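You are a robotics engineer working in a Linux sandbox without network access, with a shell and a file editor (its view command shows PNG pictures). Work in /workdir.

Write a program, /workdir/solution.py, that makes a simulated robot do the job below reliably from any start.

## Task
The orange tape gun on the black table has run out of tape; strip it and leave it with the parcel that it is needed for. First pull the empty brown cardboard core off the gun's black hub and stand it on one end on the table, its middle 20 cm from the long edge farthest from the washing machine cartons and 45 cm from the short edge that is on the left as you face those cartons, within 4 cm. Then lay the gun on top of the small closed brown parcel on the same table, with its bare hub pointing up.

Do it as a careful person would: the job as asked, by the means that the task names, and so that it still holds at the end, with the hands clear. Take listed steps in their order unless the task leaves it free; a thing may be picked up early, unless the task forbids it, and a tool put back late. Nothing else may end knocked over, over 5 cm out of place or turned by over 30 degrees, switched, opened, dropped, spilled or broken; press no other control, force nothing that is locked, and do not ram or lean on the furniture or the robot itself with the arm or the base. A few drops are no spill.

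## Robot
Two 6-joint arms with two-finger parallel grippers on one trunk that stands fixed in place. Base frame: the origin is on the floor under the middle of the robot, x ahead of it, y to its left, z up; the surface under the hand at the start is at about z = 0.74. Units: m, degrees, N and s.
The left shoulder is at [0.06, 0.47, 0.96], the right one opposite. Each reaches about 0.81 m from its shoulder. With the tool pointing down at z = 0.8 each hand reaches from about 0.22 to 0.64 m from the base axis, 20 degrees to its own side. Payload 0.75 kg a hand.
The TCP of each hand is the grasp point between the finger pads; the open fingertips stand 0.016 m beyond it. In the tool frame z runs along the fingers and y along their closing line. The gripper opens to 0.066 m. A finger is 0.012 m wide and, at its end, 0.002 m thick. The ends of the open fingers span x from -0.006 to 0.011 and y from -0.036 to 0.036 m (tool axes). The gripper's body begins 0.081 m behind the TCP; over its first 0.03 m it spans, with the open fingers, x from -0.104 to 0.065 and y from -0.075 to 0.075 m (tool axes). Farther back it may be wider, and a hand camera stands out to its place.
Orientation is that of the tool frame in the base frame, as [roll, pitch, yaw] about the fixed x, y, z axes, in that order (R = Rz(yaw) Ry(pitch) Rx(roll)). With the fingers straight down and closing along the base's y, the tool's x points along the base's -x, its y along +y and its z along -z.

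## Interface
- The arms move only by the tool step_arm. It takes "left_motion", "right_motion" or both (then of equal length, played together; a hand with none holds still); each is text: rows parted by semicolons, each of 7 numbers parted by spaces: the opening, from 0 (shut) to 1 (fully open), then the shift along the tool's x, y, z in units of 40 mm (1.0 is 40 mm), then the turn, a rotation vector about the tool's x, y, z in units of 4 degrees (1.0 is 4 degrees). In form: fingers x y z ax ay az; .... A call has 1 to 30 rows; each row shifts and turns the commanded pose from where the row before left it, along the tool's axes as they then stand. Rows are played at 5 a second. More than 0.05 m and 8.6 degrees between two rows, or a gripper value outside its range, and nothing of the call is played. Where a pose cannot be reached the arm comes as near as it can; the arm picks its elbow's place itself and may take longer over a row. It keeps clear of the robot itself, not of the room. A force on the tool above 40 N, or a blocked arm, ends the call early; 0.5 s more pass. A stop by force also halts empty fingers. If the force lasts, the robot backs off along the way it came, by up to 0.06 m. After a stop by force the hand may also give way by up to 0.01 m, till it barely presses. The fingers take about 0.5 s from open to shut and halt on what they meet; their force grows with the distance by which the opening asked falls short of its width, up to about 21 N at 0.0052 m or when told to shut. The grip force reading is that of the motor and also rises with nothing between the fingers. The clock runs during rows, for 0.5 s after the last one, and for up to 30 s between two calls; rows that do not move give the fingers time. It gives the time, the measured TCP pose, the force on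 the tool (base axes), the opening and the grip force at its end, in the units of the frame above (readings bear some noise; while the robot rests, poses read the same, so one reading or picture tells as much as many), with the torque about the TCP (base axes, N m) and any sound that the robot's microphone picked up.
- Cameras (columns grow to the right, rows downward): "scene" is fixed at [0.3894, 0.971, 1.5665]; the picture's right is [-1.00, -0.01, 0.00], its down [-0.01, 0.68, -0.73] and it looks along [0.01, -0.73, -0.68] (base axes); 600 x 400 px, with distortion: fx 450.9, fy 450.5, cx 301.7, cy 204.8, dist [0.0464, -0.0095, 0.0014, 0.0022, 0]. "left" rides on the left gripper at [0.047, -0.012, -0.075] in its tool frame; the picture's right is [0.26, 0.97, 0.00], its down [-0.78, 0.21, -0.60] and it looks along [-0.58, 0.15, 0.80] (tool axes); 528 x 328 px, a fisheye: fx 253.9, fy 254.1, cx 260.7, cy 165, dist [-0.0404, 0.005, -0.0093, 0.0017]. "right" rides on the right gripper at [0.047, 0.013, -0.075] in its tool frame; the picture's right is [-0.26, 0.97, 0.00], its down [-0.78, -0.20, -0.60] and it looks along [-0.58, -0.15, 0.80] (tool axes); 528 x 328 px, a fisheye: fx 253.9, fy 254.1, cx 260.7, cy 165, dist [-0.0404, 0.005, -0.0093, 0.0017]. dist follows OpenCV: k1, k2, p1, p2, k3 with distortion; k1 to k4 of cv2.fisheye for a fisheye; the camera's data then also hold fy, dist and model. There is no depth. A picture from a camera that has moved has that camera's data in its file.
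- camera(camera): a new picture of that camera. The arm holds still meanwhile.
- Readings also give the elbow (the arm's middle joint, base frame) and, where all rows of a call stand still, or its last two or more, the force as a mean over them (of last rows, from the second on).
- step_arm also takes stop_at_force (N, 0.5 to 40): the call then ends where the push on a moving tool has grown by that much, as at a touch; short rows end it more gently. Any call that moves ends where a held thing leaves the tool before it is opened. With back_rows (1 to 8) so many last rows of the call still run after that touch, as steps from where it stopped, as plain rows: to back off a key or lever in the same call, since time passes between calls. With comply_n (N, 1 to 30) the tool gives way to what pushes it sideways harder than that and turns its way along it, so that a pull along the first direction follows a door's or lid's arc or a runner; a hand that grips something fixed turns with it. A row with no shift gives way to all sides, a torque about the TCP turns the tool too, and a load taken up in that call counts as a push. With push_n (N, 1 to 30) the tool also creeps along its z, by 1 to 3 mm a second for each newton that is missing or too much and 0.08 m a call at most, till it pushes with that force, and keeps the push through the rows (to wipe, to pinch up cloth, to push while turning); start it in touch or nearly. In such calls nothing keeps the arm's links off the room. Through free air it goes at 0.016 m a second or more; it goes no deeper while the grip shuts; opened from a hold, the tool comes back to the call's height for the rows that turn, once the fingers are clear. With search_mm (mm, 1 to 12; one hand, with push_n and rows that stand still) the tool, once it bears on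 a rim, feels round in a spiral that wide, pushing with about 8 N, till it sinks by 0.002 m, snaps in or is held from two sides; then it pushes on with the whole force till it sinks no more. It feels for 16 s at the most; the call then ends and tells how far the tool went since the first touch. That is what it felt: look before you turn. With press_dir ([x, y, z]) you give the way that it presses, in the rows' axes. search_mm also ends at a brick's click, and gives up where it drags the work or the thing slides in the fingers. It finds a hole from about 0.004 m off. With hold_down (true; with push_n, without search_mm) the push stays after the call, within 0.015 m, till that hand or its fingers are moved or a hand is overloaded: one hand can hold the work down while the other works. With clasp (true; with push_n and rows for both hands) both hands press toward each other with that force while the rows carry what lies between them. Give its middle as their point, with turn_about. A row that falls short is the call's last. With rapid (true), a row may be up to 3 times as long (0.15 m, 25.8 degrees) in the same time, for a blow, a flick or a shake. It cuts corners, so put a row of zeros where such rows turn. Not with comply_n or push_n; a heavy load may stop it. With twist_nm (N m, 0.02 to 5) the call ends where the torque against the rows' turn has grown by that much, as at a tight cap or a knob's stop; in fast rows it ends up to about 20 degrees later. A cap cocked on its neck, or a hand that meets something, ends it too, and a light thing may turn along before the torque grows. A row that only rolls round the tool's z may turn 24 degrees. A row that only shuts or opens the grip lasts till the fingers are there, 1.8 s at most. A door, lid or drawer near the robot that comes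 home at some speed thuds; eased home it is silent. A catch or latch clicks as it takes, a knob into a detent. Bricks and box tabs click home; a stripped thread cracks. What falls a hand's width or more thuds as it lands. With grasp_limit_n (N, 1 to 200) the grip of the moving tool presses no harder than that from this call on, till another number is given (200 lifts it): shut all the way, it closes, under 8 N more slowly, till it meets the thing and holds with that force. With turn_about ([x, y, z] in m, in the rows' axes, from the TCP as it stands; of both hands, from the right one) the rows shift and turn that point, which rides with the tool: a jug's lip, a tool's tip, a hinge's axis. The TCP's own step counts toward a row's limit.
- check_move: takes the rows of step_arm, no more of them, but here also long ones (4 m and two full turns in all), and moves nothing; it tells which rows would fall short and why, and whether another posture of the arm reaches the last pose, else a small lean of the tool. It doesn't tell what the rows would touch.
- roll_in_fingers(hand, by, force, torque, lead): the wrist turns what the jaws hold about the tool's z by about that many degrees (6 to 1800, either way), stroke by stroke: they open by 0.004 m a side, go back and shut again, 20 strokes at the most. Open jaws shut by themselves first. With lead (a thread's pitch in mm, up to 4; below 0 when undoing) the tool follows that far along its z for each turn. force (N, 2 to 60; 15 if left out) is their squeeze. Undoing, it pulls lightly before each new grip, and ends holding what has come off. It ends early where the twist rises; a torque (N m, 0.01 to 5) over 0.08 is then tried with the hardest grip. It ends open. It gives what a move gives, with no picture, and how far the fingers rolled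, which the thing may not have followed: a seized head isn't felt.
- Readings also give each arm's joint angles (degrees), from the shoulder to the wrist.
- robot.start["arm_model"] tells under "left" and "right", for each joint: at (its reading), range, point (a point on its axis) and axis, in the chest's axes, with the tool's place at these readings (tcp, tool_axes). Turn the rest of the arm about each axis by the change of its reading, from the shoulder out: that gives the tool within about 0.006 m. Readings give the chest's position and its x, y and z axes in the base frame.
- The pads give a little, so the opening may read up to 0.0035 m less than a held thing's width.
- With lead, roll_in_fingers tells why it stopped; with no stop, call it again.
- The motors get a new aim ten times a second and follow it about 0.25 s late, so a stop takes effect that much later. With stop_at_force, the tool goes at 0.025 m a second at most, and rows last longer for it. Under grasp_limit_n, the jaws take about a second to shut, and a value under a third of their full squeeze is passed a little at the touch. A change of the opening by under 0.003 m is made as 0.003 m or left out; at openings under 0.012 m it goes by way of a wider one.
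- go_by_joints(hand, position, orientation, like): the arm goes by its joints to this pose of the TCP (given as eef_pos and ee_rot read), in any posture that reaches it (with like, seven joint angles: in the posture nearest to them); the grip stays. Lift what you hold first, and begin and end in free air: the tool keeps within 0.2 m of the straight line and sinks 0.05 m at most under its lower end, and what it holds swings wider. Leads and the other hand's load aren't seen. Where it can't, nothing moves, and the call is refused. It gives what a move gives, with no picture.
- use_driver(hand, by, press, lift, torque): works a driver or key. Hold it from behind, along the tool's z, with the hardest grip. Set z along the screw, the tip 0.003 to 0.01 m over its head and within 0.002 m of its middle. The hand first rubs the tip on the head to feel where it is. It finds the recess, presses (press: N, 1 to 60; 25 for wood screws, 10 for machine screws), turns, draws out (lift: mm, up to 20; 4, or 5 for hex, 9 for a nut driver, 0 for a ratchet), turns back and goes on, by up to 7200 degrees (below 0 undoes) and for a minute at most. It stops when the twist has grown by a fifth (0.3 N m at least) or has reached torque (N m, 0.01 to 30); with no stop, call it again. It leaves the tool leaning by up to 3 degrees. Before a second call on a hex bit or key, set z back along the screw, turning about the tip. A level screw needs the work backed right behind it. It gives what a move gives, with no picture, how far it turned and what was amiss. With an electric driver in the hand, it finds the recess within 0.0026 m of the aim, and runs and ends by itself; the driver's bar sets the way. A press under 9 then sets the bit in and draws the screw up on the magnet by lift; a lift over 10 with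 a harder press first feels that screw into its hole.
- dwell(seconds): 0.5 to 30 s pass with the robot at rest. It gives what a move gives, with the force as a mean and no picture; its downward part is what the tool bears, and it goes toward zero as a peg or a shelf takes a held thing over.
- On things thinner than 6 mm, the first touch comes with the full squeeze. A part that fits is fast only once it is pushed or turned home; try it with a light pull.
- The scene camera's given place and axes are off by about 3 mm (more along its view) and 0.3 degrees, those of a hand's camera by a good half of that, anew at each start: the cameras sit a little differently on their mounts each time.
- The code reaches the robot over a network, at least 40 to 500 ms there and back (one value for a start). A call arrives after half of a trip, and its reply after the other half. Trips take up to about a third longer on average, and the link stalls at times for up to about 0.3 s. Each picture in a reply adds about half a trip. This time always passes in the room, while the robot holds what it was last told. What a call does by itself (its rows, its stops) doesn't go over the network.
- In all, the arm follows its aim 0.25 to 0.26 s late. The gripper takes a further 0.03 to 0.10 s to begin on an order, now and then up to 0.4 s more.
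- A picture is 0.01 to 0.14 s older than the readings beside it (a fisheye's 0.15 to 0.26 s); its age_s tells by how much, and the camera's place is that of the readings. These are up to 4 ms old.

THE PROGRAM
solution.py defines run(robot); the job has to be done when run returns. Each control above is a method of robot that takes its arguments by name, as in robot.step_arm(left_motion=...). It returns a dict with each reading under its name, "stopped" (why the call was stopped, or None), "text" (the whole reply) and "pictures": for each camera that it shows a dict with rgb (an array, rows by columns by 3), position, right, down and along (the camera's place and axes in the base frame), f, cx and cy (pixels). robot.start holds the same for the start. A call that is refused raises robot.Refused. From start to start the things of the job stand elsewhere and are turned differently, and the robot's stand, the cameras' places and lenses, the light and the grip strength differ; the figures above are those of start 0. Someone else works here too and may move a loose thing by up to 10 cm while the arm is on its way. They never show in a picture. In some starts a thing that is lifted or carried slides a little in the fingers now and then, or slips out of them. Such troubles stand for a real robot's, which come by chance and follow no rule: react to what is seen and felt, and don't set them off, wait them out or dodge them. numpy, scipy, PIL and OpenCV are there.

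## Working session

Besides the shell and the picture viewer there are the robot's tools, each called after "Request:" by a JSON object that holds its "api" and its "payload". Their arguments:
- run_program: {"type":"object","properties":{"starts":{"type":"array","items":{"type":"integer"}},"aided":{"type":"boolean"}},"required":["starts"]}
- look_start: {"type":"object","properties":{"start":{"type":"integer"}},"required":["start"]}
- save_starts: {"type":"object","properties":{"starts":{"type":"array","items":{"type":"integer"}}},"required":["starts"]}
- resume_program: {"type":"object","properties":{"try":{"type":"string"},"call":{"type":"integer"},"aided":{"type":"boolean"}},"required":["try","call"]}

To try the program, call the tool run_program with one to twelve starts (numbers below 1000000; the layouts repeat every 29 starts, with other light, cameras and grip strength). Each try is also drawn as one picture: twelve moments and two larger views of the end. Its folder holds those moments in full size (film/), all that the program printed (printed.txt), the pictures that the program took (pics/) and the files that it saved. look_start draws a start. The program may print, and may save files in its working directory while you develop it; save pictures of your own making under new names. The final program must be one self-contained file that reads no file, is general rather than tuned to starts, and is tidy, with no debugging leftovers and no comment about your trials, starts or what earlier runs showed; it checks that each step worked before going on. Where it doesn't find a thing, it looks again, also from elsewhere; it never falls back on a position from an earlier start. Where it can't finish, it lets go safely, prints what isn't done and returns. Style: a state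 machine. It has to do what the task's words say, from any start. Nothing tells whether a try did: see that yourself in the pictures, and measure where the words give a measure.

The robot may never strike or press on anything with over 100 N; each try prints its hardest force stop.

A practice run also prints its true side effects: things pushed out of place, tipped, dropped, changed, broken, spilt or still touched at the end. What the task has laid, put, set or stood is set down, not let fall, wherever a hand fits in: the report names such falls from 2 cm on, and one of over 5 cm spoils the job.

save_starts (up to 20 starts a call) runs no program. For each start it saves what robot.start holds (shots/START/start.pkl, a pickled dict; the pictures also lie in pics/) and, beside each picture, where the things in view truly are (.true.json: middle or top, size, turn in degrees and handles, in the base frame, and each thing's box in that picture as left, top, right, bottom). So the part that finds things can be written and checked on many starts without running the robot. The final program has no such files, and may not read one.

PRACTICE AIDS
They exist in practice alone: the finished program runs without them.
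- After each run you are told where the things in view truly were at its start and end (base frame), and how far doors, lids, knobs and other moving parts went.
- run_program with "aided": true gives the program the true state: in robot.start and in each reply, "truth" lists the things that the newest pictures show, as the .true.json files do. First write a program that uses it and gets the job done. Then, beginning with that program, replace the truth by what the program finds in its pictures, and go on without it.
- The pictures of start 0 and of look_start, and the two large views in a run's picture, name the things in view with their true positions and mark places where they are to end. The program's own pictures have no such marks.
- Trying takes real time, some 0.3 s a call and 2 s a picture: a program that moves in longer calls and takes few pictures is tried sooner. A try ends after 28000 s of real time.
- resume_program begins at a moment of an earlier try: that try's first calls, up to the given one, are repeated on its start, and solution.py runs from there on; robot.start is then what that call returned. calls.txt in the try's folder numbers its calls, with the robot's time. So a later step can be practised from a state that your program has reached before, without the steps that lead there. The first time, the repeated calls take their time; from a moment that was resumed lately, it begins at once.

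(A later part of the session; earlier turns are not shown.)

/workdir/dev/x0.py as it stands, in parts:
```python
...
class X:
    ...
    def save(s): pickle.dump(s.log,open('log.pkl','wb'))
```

Request:
{"api": "run_program", "payload": {"starts": [203,206,209,211,214,216,219,221,223,226,229,231], "aided": false}}

```text
start 203: the program ran to its end; ended at 261 s after 110 calls; force stops 0; side effects: none; picture: runs/037_start203/film.png
truly, at the start (base frame, m): empty tape core middle [0.447, -0.177, 0.783], turned 60.0 degrees; packing table top [0.555, -0.05, 0.74], turned -90.0 degrees; orange tape gun middle [0.537, -0.216, 0.782], turned -90.0 degrees; parcel middle [0.551, 0.115, 0.8], turned 84.0 degrees; orange gun brake knob middle [0.447, -0.178, 0.823], turned to 0.0 degrees (shut 0.0, open 180.0); orange gun hub middle [0.447, -0.179, 0.777], turned to -0.0 degrees (shut 0.0, open 360.0); orange gun wiper middle [0.446, -0.296, 0.782], turned to 0.0 degrees (shut -20.0, open 50.0); orange gun roller middle [0.511, -0.276, 0.782], turned to -0.0 degrees (shut 0.0, open 360.0); orange gun tape guide middle [0.538, -0.258, 0.786], turned to -0.2 degrees (shut 0.0, open 38.0); clear tape roll middle [0.468, -0.412, 0.776], turned -165.0 degrees; clear tape end middle [0.523, -0.394, 0.776], turned to 0.0 degrees (shut 0.0, open 140.0)
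truly, at the end (base frame, m): empty tape core middle [0.346, 0.095, 0.776], turned 44.0 degrees; packing table top [0.555, -0.05, 0.74], turned -90.0 degrees; orange tape gun middle [0.553, 0.139, 0.902], turned -10.0 degrees; parcel middle [0.551, 0.115, 0.8], turned 84.0 degrees; orange gun hub spring middle [0.472, 0.08, 0.898], slid to -0.0 (shut 0.0, open 0.004); orange gun brake knob middle [0.499, 0.057, 0.942], turned to 0.0 degrees (shut 0.0, open 180.0); orange gun hub middle [0.5, 0.057, 0.897], turned to 1.3 degrees (shut 0.0, open 360.0); clear tape roll middle [0.468, -0.412, 0.776], turned -165.0 degrees; orange gun tape guide middle [0.594, 0.133, 0.905], turned to -0.2 degrees (shut 0.0, open 38.0); orange gun roller middle [0.607, 0.103, 0.902], turned to -0.2 degrees (shut 0.0, open 360.0); clear tape end middle [0.523, -0.394, 0.776], turned to 0.0 degrees (shut 0.0, open 140.0); eighth clear tape length middle [0.525, -0.416, 0.776], turned to 0.0 degrees (shut 0.0, open 140.0)
truly, parts that move: orange gun brake knob turns from 0 (shut) to 180 (open) degrees: 0 at the start, 0 to 0 on the way, 0 at the end; orange gun hub turns from 0 (shut) to 360 (open) degrees: -0 at the start, -0 to 3.2 on the way, 1.3 at the end; orange gun wiper turns from -20 (shut) to 50 (open) degrees: 0 at the start, 0 to 0 on the way, 0 at the end; orange gun roller turns from 0 (shut) to 360 (open) degrees: -0 at the start, -0.2 to -0 on the way, -0.2 at the end; orange gun tape guide turns from 0 (shut) to 38 (open) degrees: -0.2 at the start, -0.2 to -0.2 on the way, -0.2 at the end; clear tape end turns from 0 (shut) to 140 (open) degrees: 0 at the start, 0 to 0 on the way, 0 at the end; eighth clear tape length turns from 0 (shut) to 140 (open) degrees: 0 at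 the start, 0 to 0 on the way, 0 at the end; first clear tape length turns from 0 (shut) to 140 (open) degrees: -0 at the start, -0 to -0 on the way, -0 at the end
Done: the core stands on its place and the gun lies on the parcel.

start 206: the program ran to its end; ended at 215 s after 100 calls; force stops 0; side effects: none; picture: runs/037_start206/film.png
truly, at the start (base frame, m): empty tape core middle [0.397, -0.077, 0.783], turned 60.0 degrees; orange tape gun middle [0.487, -0.116, 0.782], turned -90.0 degrees; parcel middle [0.544, 0.205, 0.8], turned 50.0 degrees; orange gun brake knob middle [0.397, -0.078, 0.823], turned to 0.0 degrees (shut 0.0, open 180.0); orange gun hub middle [0.397, -0.079, 0.777], turned to -0.0 degrees (shut 0.0, open 360.0); orange gun wiper middle [0.396, -0.196, 0.782], turned to 0.0 degrees (shut -20.0, open 50.0); orange gun roller middle [0.461, -0.176, 0.782], turned to -0.0 degrees (shut 0.0, open 360.0); orange gun tape guide middle [0.488, -0.158, 0.786], turned to -0.2 degrees (shut 0.0, open 38.0); clear tape roll middle [0.418, -0.312, 0.776], turned -165.0 degrees
truly, at the end (base frame, m): empty tape core middle [0.297, 0.197, 0.776], turned 77.0 degrees; orange tape gun middle [0.573, 0.204, 0.902], turned -65.0 degrees; parcel middle [0.544, 0.205, 0.8], turned 50.0 degrees; orange gun brake knob middle [0.475, 0.2, 0.942], turned to 0.0 degrees (shut 0.0, open 180.0); orange gun hub middle [0.475, 0.199, 0.897], turned to -7.4 degrees (shut 0.0, open 360.0); orange gun hub spring middle [0.482, 0.235, 0.898], slid to -0.0 (shut 0.0, open 0.004); clear tape roll middle [0.418, -0.312, 0.776], turned -165.0 degrees; orange gun wiper middle [0.525, 0.092, 0.902], turned to -0.0 degrees (shut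 -20.0, open 50.0); orange gun roller middle [0.575, 0.139, 0.902], turned to -0.1 degrees (shut 0.0, open 360.0); orange gun tape guide middle [0.592, 0.167, 0.905], turned to -0.2 degrees (shut 0.0, open 38.0)
truly, parts that move: orange gun brake knob turns from 0 (shut) to 180 (open) degrees: 0 at the start, 0 to 0 on the way, 0 at the end; orange gun hub turns from 0 (shut) to 360 (open) degrees: -0 at the start, -7.4 to -0 on the way, -7.4 at the end; orange gun wiper turns from -20 (shut) to 50 (open) degrees: 0 at the start, 0 to 0 on the way, -0 at the end; orange gun roller turns from 0 (shut) to 360 (open) degrees: -0 at the start, -0.1 to -0 on the way, -0.1 at the end; orange gun tape guide turns from 0 (shut) to 38 (open) degrees: -0.2 at the start, -0.2 to -0.2 on the way, -0.2 at the end; orange gun hub spring slides from 0 (shut) to 4 (open) mm: 1.6 at the start, -0 to 3.5 on the way, -0 at the end
Done: the core stands on its place and the gun lies on the parcel.

start 209: the program ran to its end; ended at 227 s after 104 calls; force stops 0; side effects: none; picture: runs/037_start209/film.png
truly, at the start (base frame, m): empty tape core middle [0.397, -0.227, 0.783], turned 60.0 degrees; packing table top [0.505, -0.1, 0.74], turned -90.0 degrees; orange tape gun middle [0.487, -0.266, 0.782], turned -90.0 degrees; parcel middle [0.602, 0.019, 0.8], turned -12.0 degrees; orange gun brake knob middle [0.397, -0.228, 0.823], turned to 0.0 degrees (shut 0.0, open 180.0); orange gun hub middle [0.397, -0.229, 0.777], turned to -0.0 degrees (shut 0.0, open 360.0); orange gun wiper middle [0.396, -0.346, 0.782], turned to 0.0 degrees (shut -20.0, open 50.0); orange gun roller middle [0.461, -0.326, 0.782], turned to -0.0 degrees (shut 0.0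, open 360.0); orange gun tape guide middle [0.488, -0.308, 0.786], turned to -0.2 degrees (shut 0.0, open 38.0); clear tape roll middle [0.418, -0.462, 0.776], turned -165.0 degrees
truly, at the end (base frame, m): empty tape core middle [0.3, 0.041, 0.776], turned 18.0 degrees; packing table top [0.505, -0.1, 0.74], turned -90.0 degrees; orange tape gun middle [0.618, 0.041, 0.902], turned -31.0 degrees; parcel middle [0.602, 0.019, 0.8], turned -12.0 degrees; orange gun hub spring middle [0.522, 0.014, 0.898], slid to -0.0 (shut 0.0, open 0.004); orange gun brake knob middle [0.54, -0.017, 0.942], turned to 0.0 degrees (shut 0.0, open 180.0); orange gun hub middle [0.54, -0.017, 0.897], turned to -0.2 degrees (shut 0.0, open 360.0); clear tape roll middle [0.418, -0.462, 0.776], turned -165.0 degrees
truly, parts that move: orange gun brake knob turns from 0 (shut) to 180 (open) degrees: 0 at the start, 0 to 0 on the way, 0 at the end; orange gun hub turns from 0 (shut) to 360 (open) degrees: -0 at the start, -0.2 to 0.6 on the way, -0.2 at the end; orange gun wiper turns from -20 (shut) to 50 (open) degrees: 0 at the start, 0 to 0 on the way, -0 at the end; orange gun roller turns from 0 (shut) to 360 (open) degrees: -0 at the start, -0.2 to -0 on the way, -0.2 at the end; orange gun tape guide turns from 0 (shut) to 38 (open) degrees: -0.2 at the start, -0.2 to -0.2 on the way, -0.2 at the end; first clear tape length turns from 0 (shut) to 140 (open) degrees: -0 at the start, -0 to -0 on the way, -0 at the end; orange gun hub spring slides from 0 (shut) to 4 (open) mm: -0 at the start, -0 to -0 on the way, -0 at the end
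Done: the core stands on its place and the gun lies on the parcel.

start 211: the program ran to its end; ended at 233 s after 113 calls; force stops 0; side effects: none; picture: runs/037_start211/film.png
truly, at the start (base frame, m): empty tape core middle [0.447, -0.177, 0.783], turned 60.0 degrees; packing table top [0.555, -0.05, 0.74], turned -90.0 degrees; orange tape gun middle [0.537, -0.216, 0.782], turned -90.0 degrees; parcel middle [0.568, 0.226, 0.8], turned -179.0 degrees; orange gun brake knob middle [0.447, -0.178, 0.823], turned to 0.0 degrees (shut 0.0, open 180.0); orange gun hub middle [0.447, -0.179, 0.777], turned to -0.0 degrees (shut 0.0, open 360.0); orange gun hub spring middle [0.464, -0.149, 0.778], slid to 0.0015 (shut 0.0, open 0.004); orange gun wiper middle [0.446, -0.296, 0.782], turned to 0.0 degrees (shut -20.0, open 50.0); orange gun roller middle [0.511, -0.276, 0.782], turned to -0.0 degrees (shut 0.0, open 360.0); orange gun tape guide middle [0.538, -0.258, 0.786], turned to -0.2 degrees (shut 0.0, open 38.0); clear tape roll middle [0.468, -0.412, 0.776], turned -165.0 degrees
truly, at the end (base frame, m): empty tape core middle [0.351, 0.095, 0.776], turned 104.0 degrees; packing table top [0.555, -0.05, 0.74], turned -90.0 degrees; orange tape gun middle [0.579, 0.247, 0.902], turned -11.0 degrees; parcel middle [0.568, 0.226, 0.8], turned -179.0 degrees; orange gun hub spring middle [0.499, 0.19, 0.898], slid to -0.0 (shut 0.0, open 0.004); orange gun brake knob middle [0.525, 0.166, 0.942], turned to 0.0 degrees (shut 0.0, open 180.0); orange gun hub middle [0.525, 0.166, 0.897], turned to -1.9 degrees (shut 0.0, open 360.0); clear tape roll middle [0.468, -0.412, 0.776], turned -165.0 degrees; orange gun tape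 guide middle [0.62, 0.24, 0.905], turned to -0.2 degrees (shut 0.0, open 38.0); orange gun roller middle [0.633, 0.21, 0.902], turned to -0.1 degrees (shut 0.0, open 360.0); orange gun wiper middle [0.64, 0.142, 0.902], turned to 0.0 degrees (shut -20.0, open 50.0)
truly, parts that move: orange gun brake knob turns from 0 (shut) to 180 (open) degrees: 0 at the start, 0 to 0 on the way, 0 at the end; orange gun hub turns from 0 (shut) to 360 (open) degrees: -0 at the start, -1.9 to 1.9 on the way, -1.9 at the end; orange gun hub spring slides from 0 (shut) to 4 (open) mm: 1.5 at the start, -0 to 3.5 on the way, -0 at the end; orange gun wiper turns from -20 (shut) to 50 (open) degrees: 0 at the start, 0 to 0.1 on the way, 0 at the end; orange gun roller turns from 0 (shut) to 360 (open) degrees: -0 at the start, -0.1 to -0 on the way, -0.1 at the end; orange gun tape guide turns from 0 (shut) to 38 (open) degrees: -0.2 at the start, -0.2 to -0.2 on the way, -0.2 at the end
Setback in lay_gun: stopped in row 1 (left hand): the held thing left the tool; the commanded pose is now the measured one
Done: the core stands on its place and the gun lies on the parcel.

start 214: the program ran to its end; ended at 246 s after 99 calls; force stops 0; side effects: none; picture: runs/037_start214/film.png
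truly, at the start (base frame, m): empty tape core middle [0.397, -0.277, 0.783], turned 60.0 degrees; packing table top [0.505, -0.15, 0.74], turned -90.0 degrees; orange tape gun middle [0.487, -0.316, 0.782], turned -90.0 degrees; parcel middle [0.541, 0.135, 0.8], turned 111.0 degrees; orange gun brake knob middle [0.397, -0.278, 0.823], turned to 0.0 degrees (shut 0.0, open 180.0); orange gun hub middle [0.397, -0.279, 0.777], turned to -0.0 degrees (shut 0.0, open 360.0); orange gun wiper middle [0.396, -0.396, 0.782], turned to 0.0 degrees (shut -20.0, open 50.0); orange gun roller middle [0.461, -0.376, 0.782], turned to -0.0 degrees (shut 0.0, open 360.0); orange gun tape guide middle [0.488, -0.358, 0.786], turned to -0.2 degrees (shut 0.0, open 38.0)
truly, at the end (base frame, m): empty tape core middle [0.295, 0.0, 0.776], turned 57.0 degrees; packing table top [0.505, -0.15, 0.74], turned -90.0 degrees; orange tape gun middle [0.555, 0.154, 0.902], turned -25.0 degrees; parcel middle [0.541, 0.135, 0.8], turned 111.0 degrees; orange gun hub spring middle [0.464, 0.12, 0.898], slid to -0.0 (shut 0.0, open 0.004); orange gun brake knob middle [0.482, 0.089, 0.942], turned to 0.0 degrees (shut 0.0, open 180.0); orange gun hub middle [0.483, 0.089, 0.897], turned to -4.3 degrees (shut 0.0, open 360.0); orange gun tape guide middle [0.593, 0.137, 0.905], turned to -0.2 degrees (shut 0.0, open 38.0); orange gun roller middle [0.598, 0.105, 0.902], turned to -0.1 degrees (shut 0.0, open 360.0); orange gun wiper middle [0.589, 0.037, 0.902], turned to -0.0 degrees (shut -20.0, open 50.0); clear tape roll middle [0.418, -0.512, 0.776], turned -165.0 degrees; second clear tape length middle [0.379, -0.554, 0.776], turned to -0.0 degrees (shut 0.0, open 140.0); clear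 tape end middle [0.473, -0.494, 0.776], turned to 0.0 degrees (shut 0.0, open 140.0)
truly, parts that move: orange gun brake knob turns from 0 (shut) to 180 (open) degrees: 0 at the start, 0 to 0 on the way, 0 at the end; orange gun hub turns from 0 (shut) to 360 (open) degrees: -0 at the start, -4.3 to -0 on the way, -4.3 at the end; orange gun wiper turns from -20 (shut) to 50 (open) degrees: 0 at the start, 0 to 0 on the way, -0 at the end; orange gun roller turns from 0 (shut) to 360 (open) degrees: -0 at the start, -0.1 to -0 on the way, -0.1 at the end; orange gun tape guide turns from 0 (shut) to 38 (open) degrees: -0.2 at the start, -0.2 to -0.2 on the way, -0.2 at the end; second clear tape length turns from 0 (shut) to 140 (open) degrees: -0 at the start, -0 to -0 on the way, -0 at the end; fifth clear tape length turns from 0 (shut) to 140 (open) degrees: -0 at the start, -0 to -0 on the way, -0 at the end; fourth clear tape length turns from 0 (shut) to 140 (open) degrees: 0 at the start, 0 to 0 on the way, 0 at the end
Done: the core stands on its place and the gun lies on the parcel.

start 216: the program ran to its end; ended at 325 s after 114 calls; force stops 0; side effects: none; picture: runs/037_start216/film.png
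truly, at the start (base frame, m): empty tape core middle [0.547, -0.127, 0.783], turned 60.0 degrees; packing table top [0.655, 0.0, 0.74], turned -90.0 degrees; orange tape gun middle [0.637, -0.166, 0.782], turned -90.0 degrees; parcel middle [0.675, 0.108, 0.8], turned 177.0 degrees; orange gun brake knob middle [0.547, -0.128, 0.823], turned to 0.0 degrees (shut 0.0, open 180.0); orange gun hub middle [0.547, -0.129, 0.777], turned to -0.0 degrees (shut 0.0, open 360.0); orange gun wiper middle [0.546, -0.247, 0.782], turned to 0.0 degrees (shut -20.0, open 50.0); orange gun roller middle [0.611, -0.226, 0.782], turned to -0.0 degrees (shut 0.0, open 360.0); orange gun tape guide middle [0.638, -0.208, 0.786], turned to -0.2 degrees (shut 0.0, open 38.0); clear tape roll middle [0.568, -0.362, 0.776], turned -165.0 degrees
truly, at the end (base frame, m): empty tape core middle [0.453, 0.143, 0.776], turned 36.0 degrees; packing table top [0.655, 0.0, 0.74], turned -90.0 degrees; orange tape gun middle [0.673, 0.131, 0.902], turned -2.0 degrees; parcel middle [0.675, 0.108, 0.8], turned 177.0 degrees; orange gun hub spring middle [0.612, 0.072, 0.898], slid to -0.0 (shut 0.0, open 0.004)
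truly, parts that move: orange gun brake knob turns from 0 (shut) to 180 (open) degrees: 0 at the start, 0 to 0 on the way, 0 at the end; orange gun hub turns from 0 (shut) to 360 (open) degrees: -0 at the start, -27.9 to -0 on the way, -23.7 at the end; orange gun wiper turns from -20 (shut) to 50 (open) degrees: 0 at the start, 0 to 0 on the way, 0 at the end; orange gun roller turns from 0 (shut) to 360 (open) degrees: -0 at the start, -0.2 to -0 on the way, -0.2 at the end; orange gun tape guide turns from 0 (shut) to 38 (open) degrees: -0.2 at the start, -0.2 to -0.2 on the way, -0.2 at the end; first clear tape length turns from 0 (shut) to 140 (open) degrees: -0 at the start, -0 to -0 on the way, -0 at the end; orange gun hub spring slides from 0 (shut) to 4 (open) mm: -0 at the start, -0 to -0 on the way, -0 at the end
Done: the core stands on its place and the gun lies on the parcel.

start 219: the program ran to its end; ended at 274 s after 132 calls; force stops 0; side effects: none; picture: runs/037_start219/film.png
truly, at the start (base frame, m): empty tape core middle [0.447, -0.177, 0.783], turned 60.0 degrees; packing table top [0.555, -0.05, 0.74], turned -90.0 degrees; orange tape gun middle [0.537, -0.216, 0.782], turned -90.0 degrees; parcel middle [0.693, 0.235, 0.8], turned 12.0 degrees; orange gun brake knob middle [0.447, -0.178, 0.823], turned to 0.0 degrees (shut 0.0, open 180.0); orange gun hub middle [0.447, -0.179, 0.777], turned to -0.0 degrees (shut 0.0, open 360.0); orange gun wiper middle [0.446, -0.296, 0.782], turned to 0.0 degrees (shut -20.0, open 50.0); orange gun roller middle [0.511, -0.276, 0.782], turned to -0.0 degrees (shut 0.0, open 360.0); orange gun tape guide middle [0.538, -0.258, 0.786], turned to -0.2 degrees (shut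 0.0, open 38.0)
truly, at the end (base frame, m): empty tape core middle [0.349, 0.104, 0.776], turned 57.0 degrees; packing table top [0.555, -0.05, 0.74], turned -90.0 degrees; orange tape gun middle [0.669, 0.258, 0.902], turned -10.0 degrees; parcel middle [0.693, 0.235, 0.8], turned 12.0 degrees; orange gun hub spring middle [0.589, 0.2, 0.898], slid to -0.0 (shut 0.0, open 0.004); clear tape roll middle [0.468, -0.412, 0.776], turned -165.0 degrees; orange gun brake knob middle [0.615, 0.176, 0.942], turned to 0.0 degrees (shut 0.0, open 180.0); orange gun hub middle [0.616, 0.176, 0.897], turned to -1.7 degrees (shut 0.0, open 360.0)
truly, parts that move: orange gun brake knob turns from 0 (shut) to 180 (open) degrees: 0 at the start, 0 to 0 on the way, 0 at the end; orange gun hub turns from 0 (shut) to 360 (open) degrees: -0 at the start, -6.7 to -0 on the way, -1.7 at the end; orange gun wiper turns from -20 (shut) to 50 (open) degrees: 0 at the start, 0 to 0 on the way, -0 at the end; orange gun roller turns from 0 (shut) to 360 (open) degrees: -0 at the start, -0.1 to -0 on the way, -0.1 at the end; orange gun tape guide turns from 0 (shut) to 38 (open) degrees: -0.2 at the start, -0.2 to -0.2 on the way, -0.2 at the end; orange gun hub spring slides from 0 (shut) to 4 (open) mm: 1.6 at the start, -0 to 3.3 on the way, -0 at the end
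Setback in ease_core: stopped in row 3 (left hand): the held thing left the tool; the commanded pose is now the measured one
Done: the core stands on its place and the gun lies on the parcel.

start 221: the program ran to its end; ended at 229 s after 96 calls; force stops 0; side effects: none; picture: runs/037_start221/film.png
truly, at the start (base frame, m): empty tape core middle [0.447, -0.227, 0.783], turned 60.0 degrees; orange tape gun middle [0.537, -0.266, 0.782], turned -90.0 degrees; parcel middle [0.627, 0.033, 0.8], turned -113.0 degrees; orange gun brake knob middle [0.447, -0.228, 0.823], turned to 0.0 degrees (shut 0.0, open 180.0); orange gun hub middle [0.447, -0.229, 0.777], turned to -0.0 degrees (shut 0.0, open 360.0); orange gun wiper middle [0.446, -0.346, 0.782], turned to 0.0 degrees (shut -20.0, open 50.0); orange gun roller middle [0.511, -0.326, 0.782], turned to -0.0 degrees (shut 0.0, open 360.0); orange gun tape guide middle [0.538, -0.308, 0.786], turned to -0.2 degrees (shut 0.0, open 38.0); clear tape roll middle [0.468, -0.462, 0.776], turned -165.0 degrees
truly, at the end (base frame, m): empty tape core middle [0.347, 0.045, 0.776], turned 45.0 degrees; packing table top [0.555, -0.1, 0.74], turned -90.0 degrees; orange tape gun middle [0.62, 0.06, 0.902], turned -27.0 degrees; parcel middle [0.627, 0.033, 0.8], turned -113.0 degrees; orange gun hub spring middle [0.525, 0.026, 0.898], slid to -0.0 (shut 0.0, open 0.004); orange gun brake knob middle [0.545, -0.003, 0.942], turned to 0.0 degrees (shut 0.0, open 180.0); orange gun hub middle [0.546, -0.004, 0.897], turned to 1.8 degrees (shut 0.0, open 360.0); clear tape roll middle [0.468, -0.462, 0.776], turned -165.0 degrees
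truly, parts that move: orange gun brake knob turns from 0 (shut) to 180 (open) degrees: 0 at the start, 0 to 0 on the way, 0 at the end; orange gun hub turns from 0 (shut) to 360 (open) degrees: -0 at the start, -0 to 2.7 on the way, 1.8 at the end; orange gun wiper turns from -20 (shut) to 50 (open) degrees: 0 at the start, 0 to 0 on the way, -0 at the end; orange gun roller turns from 0 (shut) to 360 (open) degrees: -0 at the start, -0.1 to -0 on the way, -0.1 at the end; orange gun tape guide turns from 0 (shut) to 38 (open) degrees: -0.2 at the start, -0.2 to -0.2 on the way, -0.2 at the end; orange gun hub spring slides from 0 (shut) to 4 (open) mm: -0 at the start, -0 to -0 on the way, -0 at the end
Done: the core stands on its place and the gun lies on the parcel.

start 223: the program ran to its end; ended at 222 s after 99 calls; force stops 0; side effects: none; picture: runs/037_start223/film.png
truly, at the start (base frame, m): empty tape core middle [0.447, -0.227, 0.783], turned 60.0 degrees; orange tape gun middle [0.537, -0.266, 0.782], turned -90.0 degrees; parcel middle [0.658, 0.098, 0.8], turned -22.0 degrees; orange gun brake knob middle [0.447, -0.228, 0.823], turned to 0.0 degrees (shut 0.0, open 180.0); orange gun hub middle [0.447, -0.229, 0.777], turned to -0.0 degrees (shut 0.0, open 360.0); orange gun wiper middle [0.446, -0.346, 0.782], turned to 0.0 degrees (shut -20.0, open 50.0); orange gun roller middle [0.511, -0.326, 0.782], turned to -0.0 degrees (shut 0.0, open 360.0); orange gun tape guide middle [0.538, -0.308, 0.786], turned to -0.2 degrees (shut 0.0, open 38.0); clear tape roll middle [0.468, -0.462, 0.776], turned -165.0 degrees
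truly, at the end (base frame, m): empty tape core middle [0.348, 0.052, 0.776], turned 59.0 degrees; packing table top [0.555, -0.1, 0.74], turned -90.0 degrees; orange tape gun middle [0.646, 0.143, 0.902], turned -21.0 degrees; parcel middle [0.658, 0.098, 0.8], turned -22.0 degrees; orange gun hub spring middle [0.556, 0.099, 0.898], slid to -0.0 (shut 0.0, open 0.004); orange gun brake knob middle [0.579, 0.072, 0.942], turned to 0.0 degrees (shut 0.0, open 180.0); orange gun hub middle [0.579, 0.072, 0.897], turned to 1.7 degrees (shut 0.0, open 360.0); clear tape roll middle [0.468, -0.462, 0.776], turned -165.0 degrees
truly, parts that move: orange gun brake knob turns from 0 (shut) to 180 (open) degrees: 0 at the start, 0 to 0 on the way, 0 at the end; orange gun hub turns from 0 (shut) to 360 (open) degrees: -0 at the start, -1.7 to 1.7 on the way, 1.7 at the end; orange gun wiper turns from -20 (shut) to 50 (open) degrees: 0 at the start, 0 to 0 on the way, -0 at the end; orange gun roller turns from 0 (shut) to 360 (open) degrees: -0 at the start, -0.1 to -0 on the way, -0.1 at the end; orange gun tape guide turns from 0 (shut) to 38 (open) degrees: -0.2 at the start, -0.2 to -0.2 on the way, -0.2 at the end; orange gun hub spring slides from 0 (shut) to 4 (open) mm: 1.6 at the start, -0 to 2.5 on the way, -0 at the end
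Done: the core stands on its place and the gun lies on the parcel.

start 226: the program ran to its end; ended at 257 s after 101 calls; force stops 0; side effects: none; picture: runs/037_start226/film.png
truly, at the start (base frame, m): empty tape core middle [0.397, -0.227, 0.783], turned 60.0 degrees; packing table top [0.505, -0.1, 0.74], turned -90.0 degrees; orange tape gun middle [0.487, -0.266, 0.782], turned -90.0 degrees; parcel middle [0.604, 0.011, 0.8], turned 167.0 degrees; orange gun brake knob middle [0.397, -0.228, 0.823], turned to 0.0 degrees (shut 0.0, open 180.0); orange gun hub middle [0.397, -0.229, 0.777], turned to -0.0 degrees (shut 0.0, open 360.0); orange gun wiper middle [0.396, -0.346, 0.782], turned to 0.0 degrees (shut -20.0, open 50.0); orange gun roller middle [0.461, -0.326, 0.782], turned to -0.0 degrees (shut 0.0, open 360.0); orange gun tape guide middle [0.488, -0.308, 0.786], turned to -0.2 degrees (shut 0.0, open 38.0)
truly, at the end (base frame, m): empty tape core middle [0.299, 0.047, 0.776], turned 23.0 degrees; packing table top [0.505, -0.1, 0.74], turned -90.0 degrees; orange tape gun middle [0.602, 0.05, 0.902], turned -30.0 degrees; parcel middle [0.604, 0.011, 0.8], turned 167.0 degrees; orange gun hub spring middle [0.504, 0.021, 0.898], slid to -0.0 (shut 0.0, open 0.004); orange gun brake knob middle [0.524, -0.008, 0.943], turned to 0.0 degrees (shut 0.0, open 180.0); orange gun hub middle [0.524, -0.009, 0.897], turned to 4.5 degrees (shut 0.0, open 360.0); clear tape roll middle [0.418, -0.462, 0.776], turned -165.0 degrees
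truly, parts that move: orange gun brake knob turns from 0 (shut) to 180 (open) degrees: 0 at the start, 0 to 0 on the way, 0 at the end; orange gun hub turns from 0 (shut) to 360 (open) degrees: -0 at the start, -0 to 5.8 on the way, 4.5 at the end; orange gun wiper turns from -20 (shut) to 50 (open) degrees: 0 at the start, 0 to 0 on the way, 0 at the end; orange gun roller turns from 0 (shut) to 360 (open) degrees: -0 at the start, -0.2 to -0 on the way, -0.2 at the end; orange gun tape guide turns from 0 (shut) to 38 (open) degrees: -0.2 at the start, -0.2 to -0.2 on the way, -0.2 at the end; orange gun hub spring slides from 0 (shut) to 4 (open) mm: 1.5 at the start, -0 to 3.1 on the way, -0 at the end
Done: the core stands on its place and the gun lies on the parcel.

start 229: the program ran to its end; ended at 229 s after 103 calls; force stops 0; side effects: none; picture: runs/037_start229/film.png
truly, at the start (base frame, m): empty tape core middle [0.497, -0.077, 0.783], turned 60.0 degrees; packing table top [0.605, 0.05, 0.74], turned -90.0 degrees; orange tape gun middle [0.587, -0.116, 0.782], turned -90.0 degrees; parcel middle [0.678, 0.307, 0.8], turned -6.0 degrees; orange gun brake knob middle [0.497, -0.078, 0.823], turned to 0.0 degrees (shut 0.0, open 180.0); orange gun hub middle [0.497, -0.079, 0.777], turned to -0.0 degrees (shut 0.0, open 360.0); orange gun wiper middle [0.496, -0.196, 0.782], turned to 0.0 degrees (shut -20.0, open 50.0); orange gun roller middle [0.561, -0.176, 0.782], turned to -0.0 degrees (shut 0.0, open 360.0); orange gun tape guide middle [0.588, -0.158, 0.786], turned to -0.2 degrees (shut 0.0, open 38.0)
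truly, at the end (base frame, m): empty tape core middle [0.404, 0.196, 0.776], turned 117.0 degrees; packing table top [0.605, 0.05, 0.74], turned -90.0 degrees; orange tape gun middle [0.671, 0.335, 0.902], turned 11.0 degrees; parcel middle [0.678, 0.307, 0.8], turned -6.0 degrees; clear tape roll middle [0.518, -0.312, 0.776], turned -165.0 degrees; orange gun hub spring middle [0.617, 0.253, 0.898], slid to -0.0 (shut 0.0, open 0.004); orange gun brake knob middle [0.65, 0.239, 0.942], turned to 0.0 degrees (shut 0.0, open 180.0)
truly, parts that move: orange gun brake knob turns from 0 (shut) to 180 (open) degrees: 0 at the start, 0 to 0 on the way, 0 at the end; orange gun hub turns from 0 (shut) to 360 (open) degrees: -0 at the start, -3.3 to 1.1 on the way, -3.1 at the end; orange gun wiper turns from -20 (shut) to 50 (open) degrees: 0 at the start, 0 to 0 on the way, -0 at the end; orange gun roller turns from 0 (shut) to 360 (open) degrees: -0 at the start, -0.1 to -0 on the way, -0.1 at the end; orange gun tape guide turns from 0 (shut) to 38 (open) degrees: -0.2 at the start, -0.2 to -0.2 on the way, -0.2 at the end; orange gun hub spring slides from 0 (shut) to 4 (open) mm: 1.6 at the start, -0 to 2.5 on the way, -0 at the end
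Done: the core stands on its place and the gun lies on the parcel.

start 231: the program ran to its end; ended at 195 s after 91 calls; force stops 0; side effects: none; picture: runs/037_start231/film.png
truly, at the start (base frame, m): empty tape core middle [0.447, -0.127, 0.783], turned 60.0 degrees; packing table top [0.555, 0.0, 0.74], turned -90.0 degrees; orange tape gun middle [0.537, -0.166, 0.782], turned -90.0 degrees; parcel middle [0.59, 0.248, 0.8], turned 78.0 degrees; orange gun brake knob middle [0.447, -0.128, 0.823], turned to 0.0 degrees (shut 0.0, open 180.0); orange gun hub middle [0.447, -0.129, 0.777], turned to -0.0 degrees (shut 0.0, open 360.0); orange gun wiper middle [0.446, -0.246, 0.782], turned to 0.0 degrees (shut -20.0, open 50.0); orange gun roller middle [0.511, -0.226, 0.782], turned to -0.0 degrees (shut 0.0, open 360.0); orange gun tape guide middle [0.538, -0.208, 0.786], turned to -0.2 degrees (shut 0.0, open 38.0)
truly, at the end (base frame, m): empty tape core middle [0.347, 0.142, 0.776], turned 86.0 degrees; packing table top [0.555, 0.0, 0.74], turned -90.0 degrees; orange tape gun middle [0.589, 0.269, 0.902], turned 12.0 degrees; parcel middle [0.59, 0.248, 0.8], turned 78.0 degrees; orange gun hub spring middle [0.539, 0.187, 0.898], slid to -0.0 (shut 0.0, open 0.004); orange gun brake knob middle [0.572, 0.173, 0.942], turned to 0.0 degrees (shut 0.0, open 180.0); clear tape roll middle [0.468, -0.362, 0.776], turned -165.0 degrees; orange gun hub middle [0.572, 0.173, 0.897], turned to -5.3 degrees (shut 0.0, open 360.0); orange gun tape guide middle [0.63, 0.28, 0.905], turned to -0.2 degrees (shut 0.0, open 38.0)
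truly, parts that move: orange gun brake knob turns from 0 (shut) to 180 (open) degrees: 0 at the start, 0 to 0 on the way, 0 at the end; orange gun hub turns from 0 (shut) to 360 (open) degrees: -0 at the start, -5.3 to -0 on the way, -5.3 at the end; orange gun wiper turns from -20 (shut) to 50 (open) degrees: 0 at the start, 0 to 0 on the way, 0 at the end; orange gun roller turns from 0 (shut) to 360 (open) degrees: -0 at the start, -0.1 to -0 on the way, -0.1 at the end; orange gun tape guide turns from 0 (shut) to 38 (open) degrees: -0.2 at the start, -0.2 to -0.2 on the way, -0.2 at the end; orange gun hub spring slides from 0 (shut) to 4 (open) mm: 1.6 at the start, -0 to 2.9 on the way, -0 at the end
Done: the core stands on its place and the gun lies on the parcel.
```

```bash
cd /workdir && python3 - <<'E'
import numpy as np
# table centre = start core + (0.108, 0.127); goal = table centre + (-0.205, 0.15)
d={203:((.447,-.177),(.346,.095),(.553,.139),(.551,.115)),206:((.397,-.077),(.297,.197),(.573,.204),(.544,.205)),209:((.397,-.227),(.3,.041),(.618,.041),(.602,.019)),211:((.447,-.177),(.351,.095),(.579,.247),(.568,.226)),214:((.397,-.277),(.295,0),(.555,.154),(.541,.135)),216:((.547,-.127),(.453,.143),(.673,.131),(.675,.108)),219:((.447,-.177),(.349,.104),(.669,.258),(.693,.235)),221:((.447,-.227),(.347,.045),(.62,.06),(.627,.033)),223:((.447,-.227),(.348,.052),(.646,.143),(.658,.098)),226:((.397,-.227),(.299,.047),(.602,.05),(.604,.011)),229:((.497,-.077),(.404,.196),(.671,.335),(.678,.307)),231:((.447,-.127),(.347,.142),(.589,.269),(.59,.248))}
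for s,(c0,c1,g,p) in d.items():
    goal=np.add(c0,(.108-.205,.127+.15))
    print(s,'core err mm',round(1e3*np.linalg.norm(goal-c1)),'gun-parcel mm',round(1e3*np.linalg.norm(np.subtract(g,p))))
E
ls runs/037_start211; cat runs/037_start211/printed.txt; grep -n "left the tool" -B6 -A14 runs/037_start211/calls.txt | cut -c1-200 | head -60
```

```text
203 core err mm 6 gun-parcel mm 24
206 core err mm 4 gun-parcel mm 29
209 core err mm 9 gun-parcel mm 27
211 core err mm 5 gun-parcel mm 24
214 core err mm 5 gun-parcel mm 24
216 core err mm 8 gun-parcel mm 23
219 core err mm 4 gun-parcel mm 33
221 core err mm 6 gun-parcel mm 28
223 core err mm 3 gun-parcel mm 47
226 core err mm 3 gun-parcel mm 39
229 core err mm 6 gun-parcel mm 29
231 core err mm 9 gun-parcel mm 21
calls.txt
film
film.png
pics
printed.txt
solution.py
Setback in lay_gun: stopped in row 1 (left hand): the held thing left the tool; the commanded pose is now the measured one
Done: the core stands on its place and the gun lies on the parcel.
```

View /workdir/runs/037_start211/film.png

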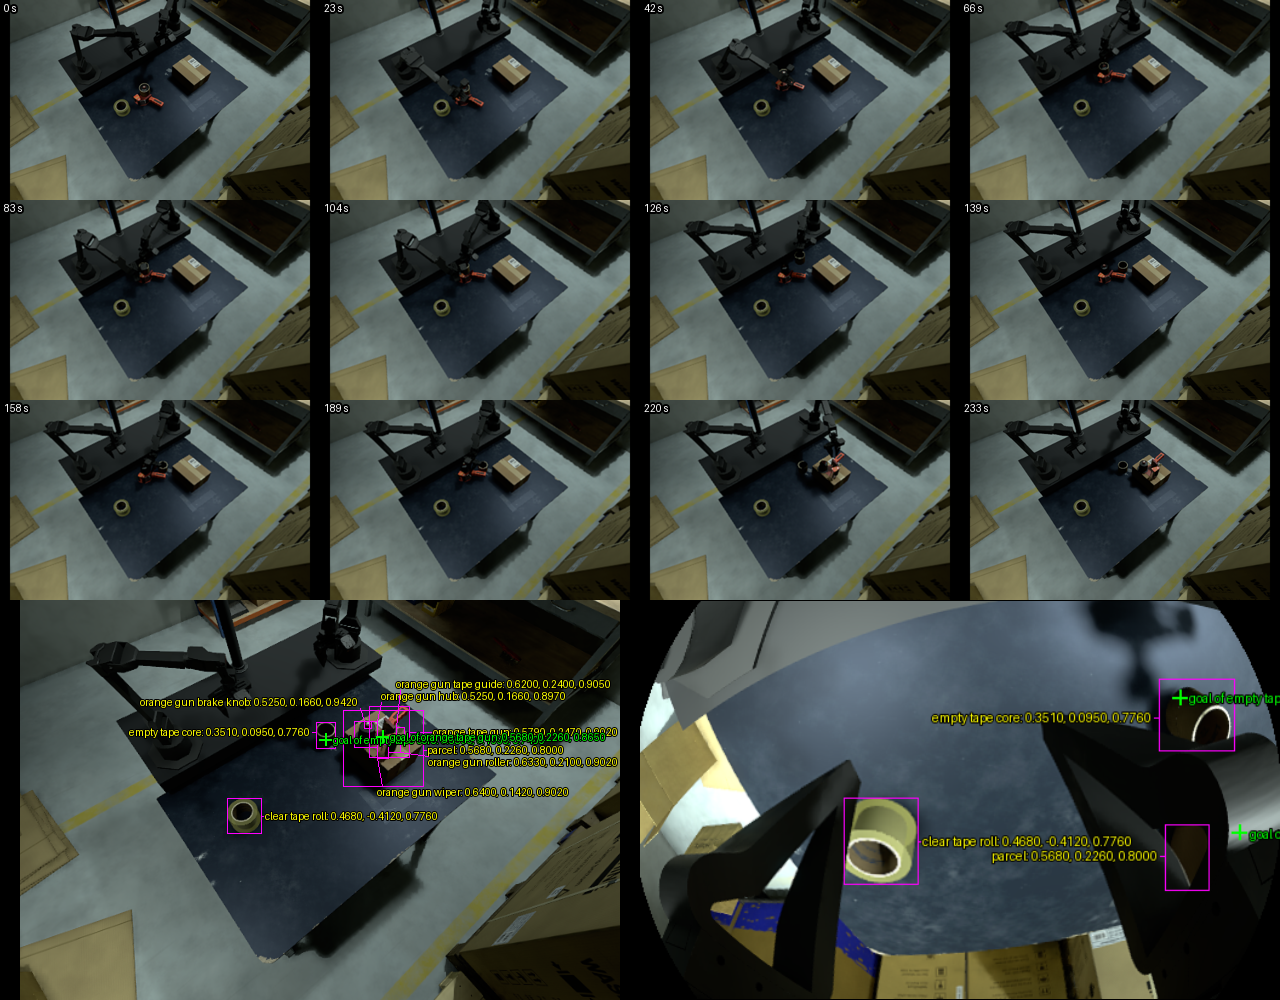

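```bash
cd /workdir && sed -n 70,113p runs/037_start211/calls.txt | cut -c1-170; ls runs/037_start211/pics | tail -24 | tr '\n' ' '
```

```text
70 146.5 s camera
71 149.9 s camera
72 152.2 s step_arm
73 152.3 s camera
74 154.2 s step_arm
75 155.3 s step_arm
76 157.0 s step_arm
77 158.2 s step_arm
78 160.5 s step_arm
79 162.2 s step_arm
80 163.5 s step_arm
81 165.3 s step_arm
82 170.5 s step_arm
83 170.6 s camera
84 176.2 s step_arm
85 176.3 s camera
86 179.3 s camera
87 181.6 s step_arm
88 181.8 s camera
89 183.7 s step_arm
90 185.3 s step_arm
91 186.6 s step_arm
92 189.1 s step_arm
93 192.9 s step_arm
94 196.8 s step_arm
95 199.2 s step_arm
96 201.0 s step_arm
97 203.3 s step_arm
98 205.2 s step_arm
99 206.8 s step_arm
100 208.5 s step_arm
101 208.7 s camera
102 211.6 s step_arm
103 212.8 s step_arm
104 213.8 s step_arm
105 214.9 s step_arm
106 216.8 s step_arm
107 218.1 s step_arm
108 219.9 s step_arm
109 221.2 s step_arm
110 221.3 s camera
111 230.1 s step_arm
112 230.3 s camera
113 233.0 s camera
084_scene.json 084_scene.png 086_left.json 086_left.png 088_scene.json 088_scene.png 090_left.json 090_left.png 102_scene.json 102_scene.png 104_left.json 104_left.png 105_scene.json 105_scene.png 107_left.json 107_left.png 122_scene.json 122_scene.png 132_left.json 132_left.png 134_scene.json 134_scene.png 135_scene.json 135_scene.png 
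```

```bash
cd /workdir && sed -n '420,$p' src/f_job.py
```

```text
            arm.follow(arm.line(arm.tool.raised(tool.p[2] - arm.tool.p[2]), tool, pace=0.006))
            self.load.check()
            layout.gun, self.way = spot, self.way[1:]
        arm.put_down(layout.gun * grip)
        self.let_go(arm, WALL_OPENING)
        return "survey"

    def pin_gun(self):
        """Brings the left hand over the core, and holds the gun down with the right."""
        layout, arm = self.layout, self.right
        pin, self.grip = feasible(layout.plan_pull(layout.gun), "pull the core")
        if not self.approach(self.left, self.grip.raised(layout.seat)):
            return "choose"
        planned = layout.gun
        self.hover(arm, pin)
        if layout.gun.distance(planned) > 0.055:
            raise Setback("the gun has moved")
        layout.gun = self.descend(arm, gun_shape(layout.seat), layout.gun, pin, 0)
        arm.press_down(PIN_FORCE)
        if arm.tool.distance(layout.gun * pin) > 0.018:
            raise Setback("the hand does not bear on the gun")
        return "pinch_core"

    def pinch_core(self):
        """Grips the core's rim with the left hand, as deep as the hub allows."""
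        layout, arm = self.layout, self.left
        self.sight_gun(arm)
        core = layout.gun.raised(layout.seat)
        if layout.seat > CORE_SEAT:
            core = self.sight_core(arm, core)
        room = np.clip(core.p[2] - layout.gun.p[2] - CORE_SEAT, 0, DEEPER)
        core = self.descend(arm, core_shape(core), core, self.grip.raised(-room), RIM_OPENING)
        self.take(arm, "core", core, None)
        layout.seat = None
        return "ease_core" if room < DEEPER / 2 else "pull_core"

    def ease_core(self):
        """Pulls the core up a little, and takes a deeper hold of what then stands out over the hub."""
        arm = self.left
        tool, core = arm.tool, arm.tool * self.load.pose
        self.pull(DEEPER)
        arm.set_opening(RIM_OPENING)
        arm.lower(tool)
        sighting = arm.picture().track(CORE, core.raised(DEEPER), 1.0)
        self.take(arm, "core", sighting.righted if sighting.good else core, None)
        return "pull_core"

    def pull_core(self):
        """Pulls the core off the hub."""
        core = self.left.tool * self.load.pose
        self.pull(self.layout.gun.p[2] + PULL_HEIGHT - core.p[2])
        self.load = self.load._replace(state="stand_core")
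        self.let_go(self.right, 0)
        return "stand_core"

    def pick_core(self):
        """Takes up a core that has slipped, or has been moved off its place."""
        layout = self.layout
        arm, planned, grip = feasible(layout.plan_take_core(), "take the core")
        arm.opening = FULL_OPENING
        self.travel(arm, planned * grip.backed(HOVER))
        core = self.sight_core(arm, planned)
        if layout.core_stands and core.tilt < 12:
            self.tie_frames(core.p - planned.p)
        if self.things_moved() or core.distance(planned) > 0.035 or core.angle(planned) > 20:
            layout.core = end_up(core)
            return "choose"
        core = self.descend(arm, core_shape(core), core, grip, RIM_OPENING)
        self.take(arm, "core", core, "stand_core")
        layout.core = None
        # Between straight up and its own axis, a core comes clear of a hub that it hangs on.
        arm.move(arm.tool.shifted(0.035 * unit(UP + core.R[2, 2] * core.R[:, 2])), pace=0.008)
        self.load.check()
        return "stand_core"

    def stand_core(self):
        """Carries the core to its place and stands it there."""
        layout, arm = self.layout, self.load.arm
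        self.park()
        for _ in range(3):
            place = feasible(layout.plan_core_place(layout.gun), "stand the core")
            tool = feasible(layout.plan_stand(arm, place, self.load.pose.inverse()), "stand the core")
            self.travel(arm, tool.raised(CARRY_HEIGHT))
            if not (self.things_moved() or self.core_slid()):
                break
        arm.settle(tool.raised(0.012), within=0.004)
        self.load.check()
        arm.put_down(tool)
        self.load.check()
        layout.core, layout.core_stood = Pose(place.p), True
        self.let_go(arm, 0.024)
        return "survey"

    def lift_gun(self):
        """Takes the bare gun with the left hand."""
        layout, arm = self.layout, self.left
        self.grip = feasible(layout.plan_lift(layout.gun, layout.core, layout.lay_risks()), "lift the gun")
        if not self.approach(arm, self.grip):
            return "choose"
        self.take_gun(arm, "lay_gun")
        arm.move(arm.tool.raised(CARRY_HEIGHT), pace=0.008)
        self.load.check()
        return "lay_gun"

    def lay_gun(self):
        """Carries the gun over the parcel and lays it down."""
        layout, arm, grip = self.layout, self.left, self.load.pose.inverse()
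        for _ in range(3):
            _, gun = layout.plan_lay(grip)
            tool = gun.shifted(0.5 * STROKE * gun.R @ WALL_NORMAL) * grip
            self.travel(arm, tool.raised(LAY_HEIGHT))
            if not self.things_moved():
                break
        self.load.check()
        arm.put_down(tool)
        layout.gun, self.load = gun, None
        return "flatten_gun"

    def flatten_gun(self):
        """Lets go of the gun with a stroke toward its hub, so that it does not tip onto its handle."""
        arm = self.left
        arm.set_opening(0.022)
        angle = math.degrees(STROKE / math.hypot(*(arm.tool.p - arm.shoulder)[:2]))
        arm.follow(arm.line(arm.tool.turned(turn(-angle * UP), arm.shoulder), pace=0.004))
        self.let_go(arm, WALL_OPENING)
        return "check_gun"

    def check_gun(self):
        """Makes sure from close by that the gun lies flat on the parcel."""
        self.left.set_opening(FULL_OPENING)
        self.sight_gun(self.left)
        self.layout.gun_laid = self.layout.gun_on_parcel and self.layout.gun.tilt < 8
        return "survey"

    def recover(self):
        """Goes on with a thing that is still held; else takes the hands away and looks again."""
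        if self.load and self.load.held and self.load.state:
            return self.load.state
        if self.load and self.load.name == "core":
            self.hints = [np.r_[self.load.arm.tool.p[:2], self.layout.table.p[2] + CORE_HEIGHT]]
        self.clear_hands()
        return "survey"

    def clear_hands(self):
        for arm in (self.left, self.right):
            if arm.opening < FULL_OPENING:
                self.let_go(arm, max(arm.opening, 0.022))

    def finish(self):
        """Ends once the things are seen to rest."""
        return "survey" if self.things_moved() else None

    def give_up(self):
        """Sets down what is held, takes the hands away and tells what is not done."""
        steps = [self.load.arm.sink] if self.load and self.load.held else []
        for step in steps + [self.clear_hands, self.park]:
            with contextlib.suppress(Setback, self.robot.Refused):
                step()
        if not self.layout.core_stood:
            print("Not done: the core does not stand on its place.")
        if not self.layout.gun_laid:
            print("Not done: the gun does not lie flat on the parcel.")


def run(robot):
    job, state, setbacks = Job(robot), "survey", 0
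    for _ in range(MOST_STEPS):
        try:
            state = getattr(job, state)()
        except (Setback, robot.Refused) as trouble:
            print(f"Setback in {state}: {trouble}")
            state, setbacks = "recover", setbacks + 1
        if state is None:
            print("Done: the core stands on its place and the gun lies on the parcel.")
            return
        if setbacks > MOST_SETBACKS:
            break
    job.give_up()
```

```bash
cd /workdir && python3 - <<'E'
from PIL import Image, ImageDraw
import glob,os
runs=sorted(glob.glob('runs/037_start*'))
W,H=300,230
sheet=Image.new('RGB',(4*W*4//3,3*H*4//3))
for i,r in enumerate(runs):
    p=sorted(glob.glob(r+'/pics/*_scene.png'))[-1]
    im=Image.open(p).convert('RGB').resize((400,267))
    ImageDraw.Draw(im).text((4,4),r[-3:],fill=(255,255,0))
    sheet.paste(im,((i%4)*400,(i//4)*306))
sheet.save('dev/ends_037.png')
E
```

```text
(no output)
```

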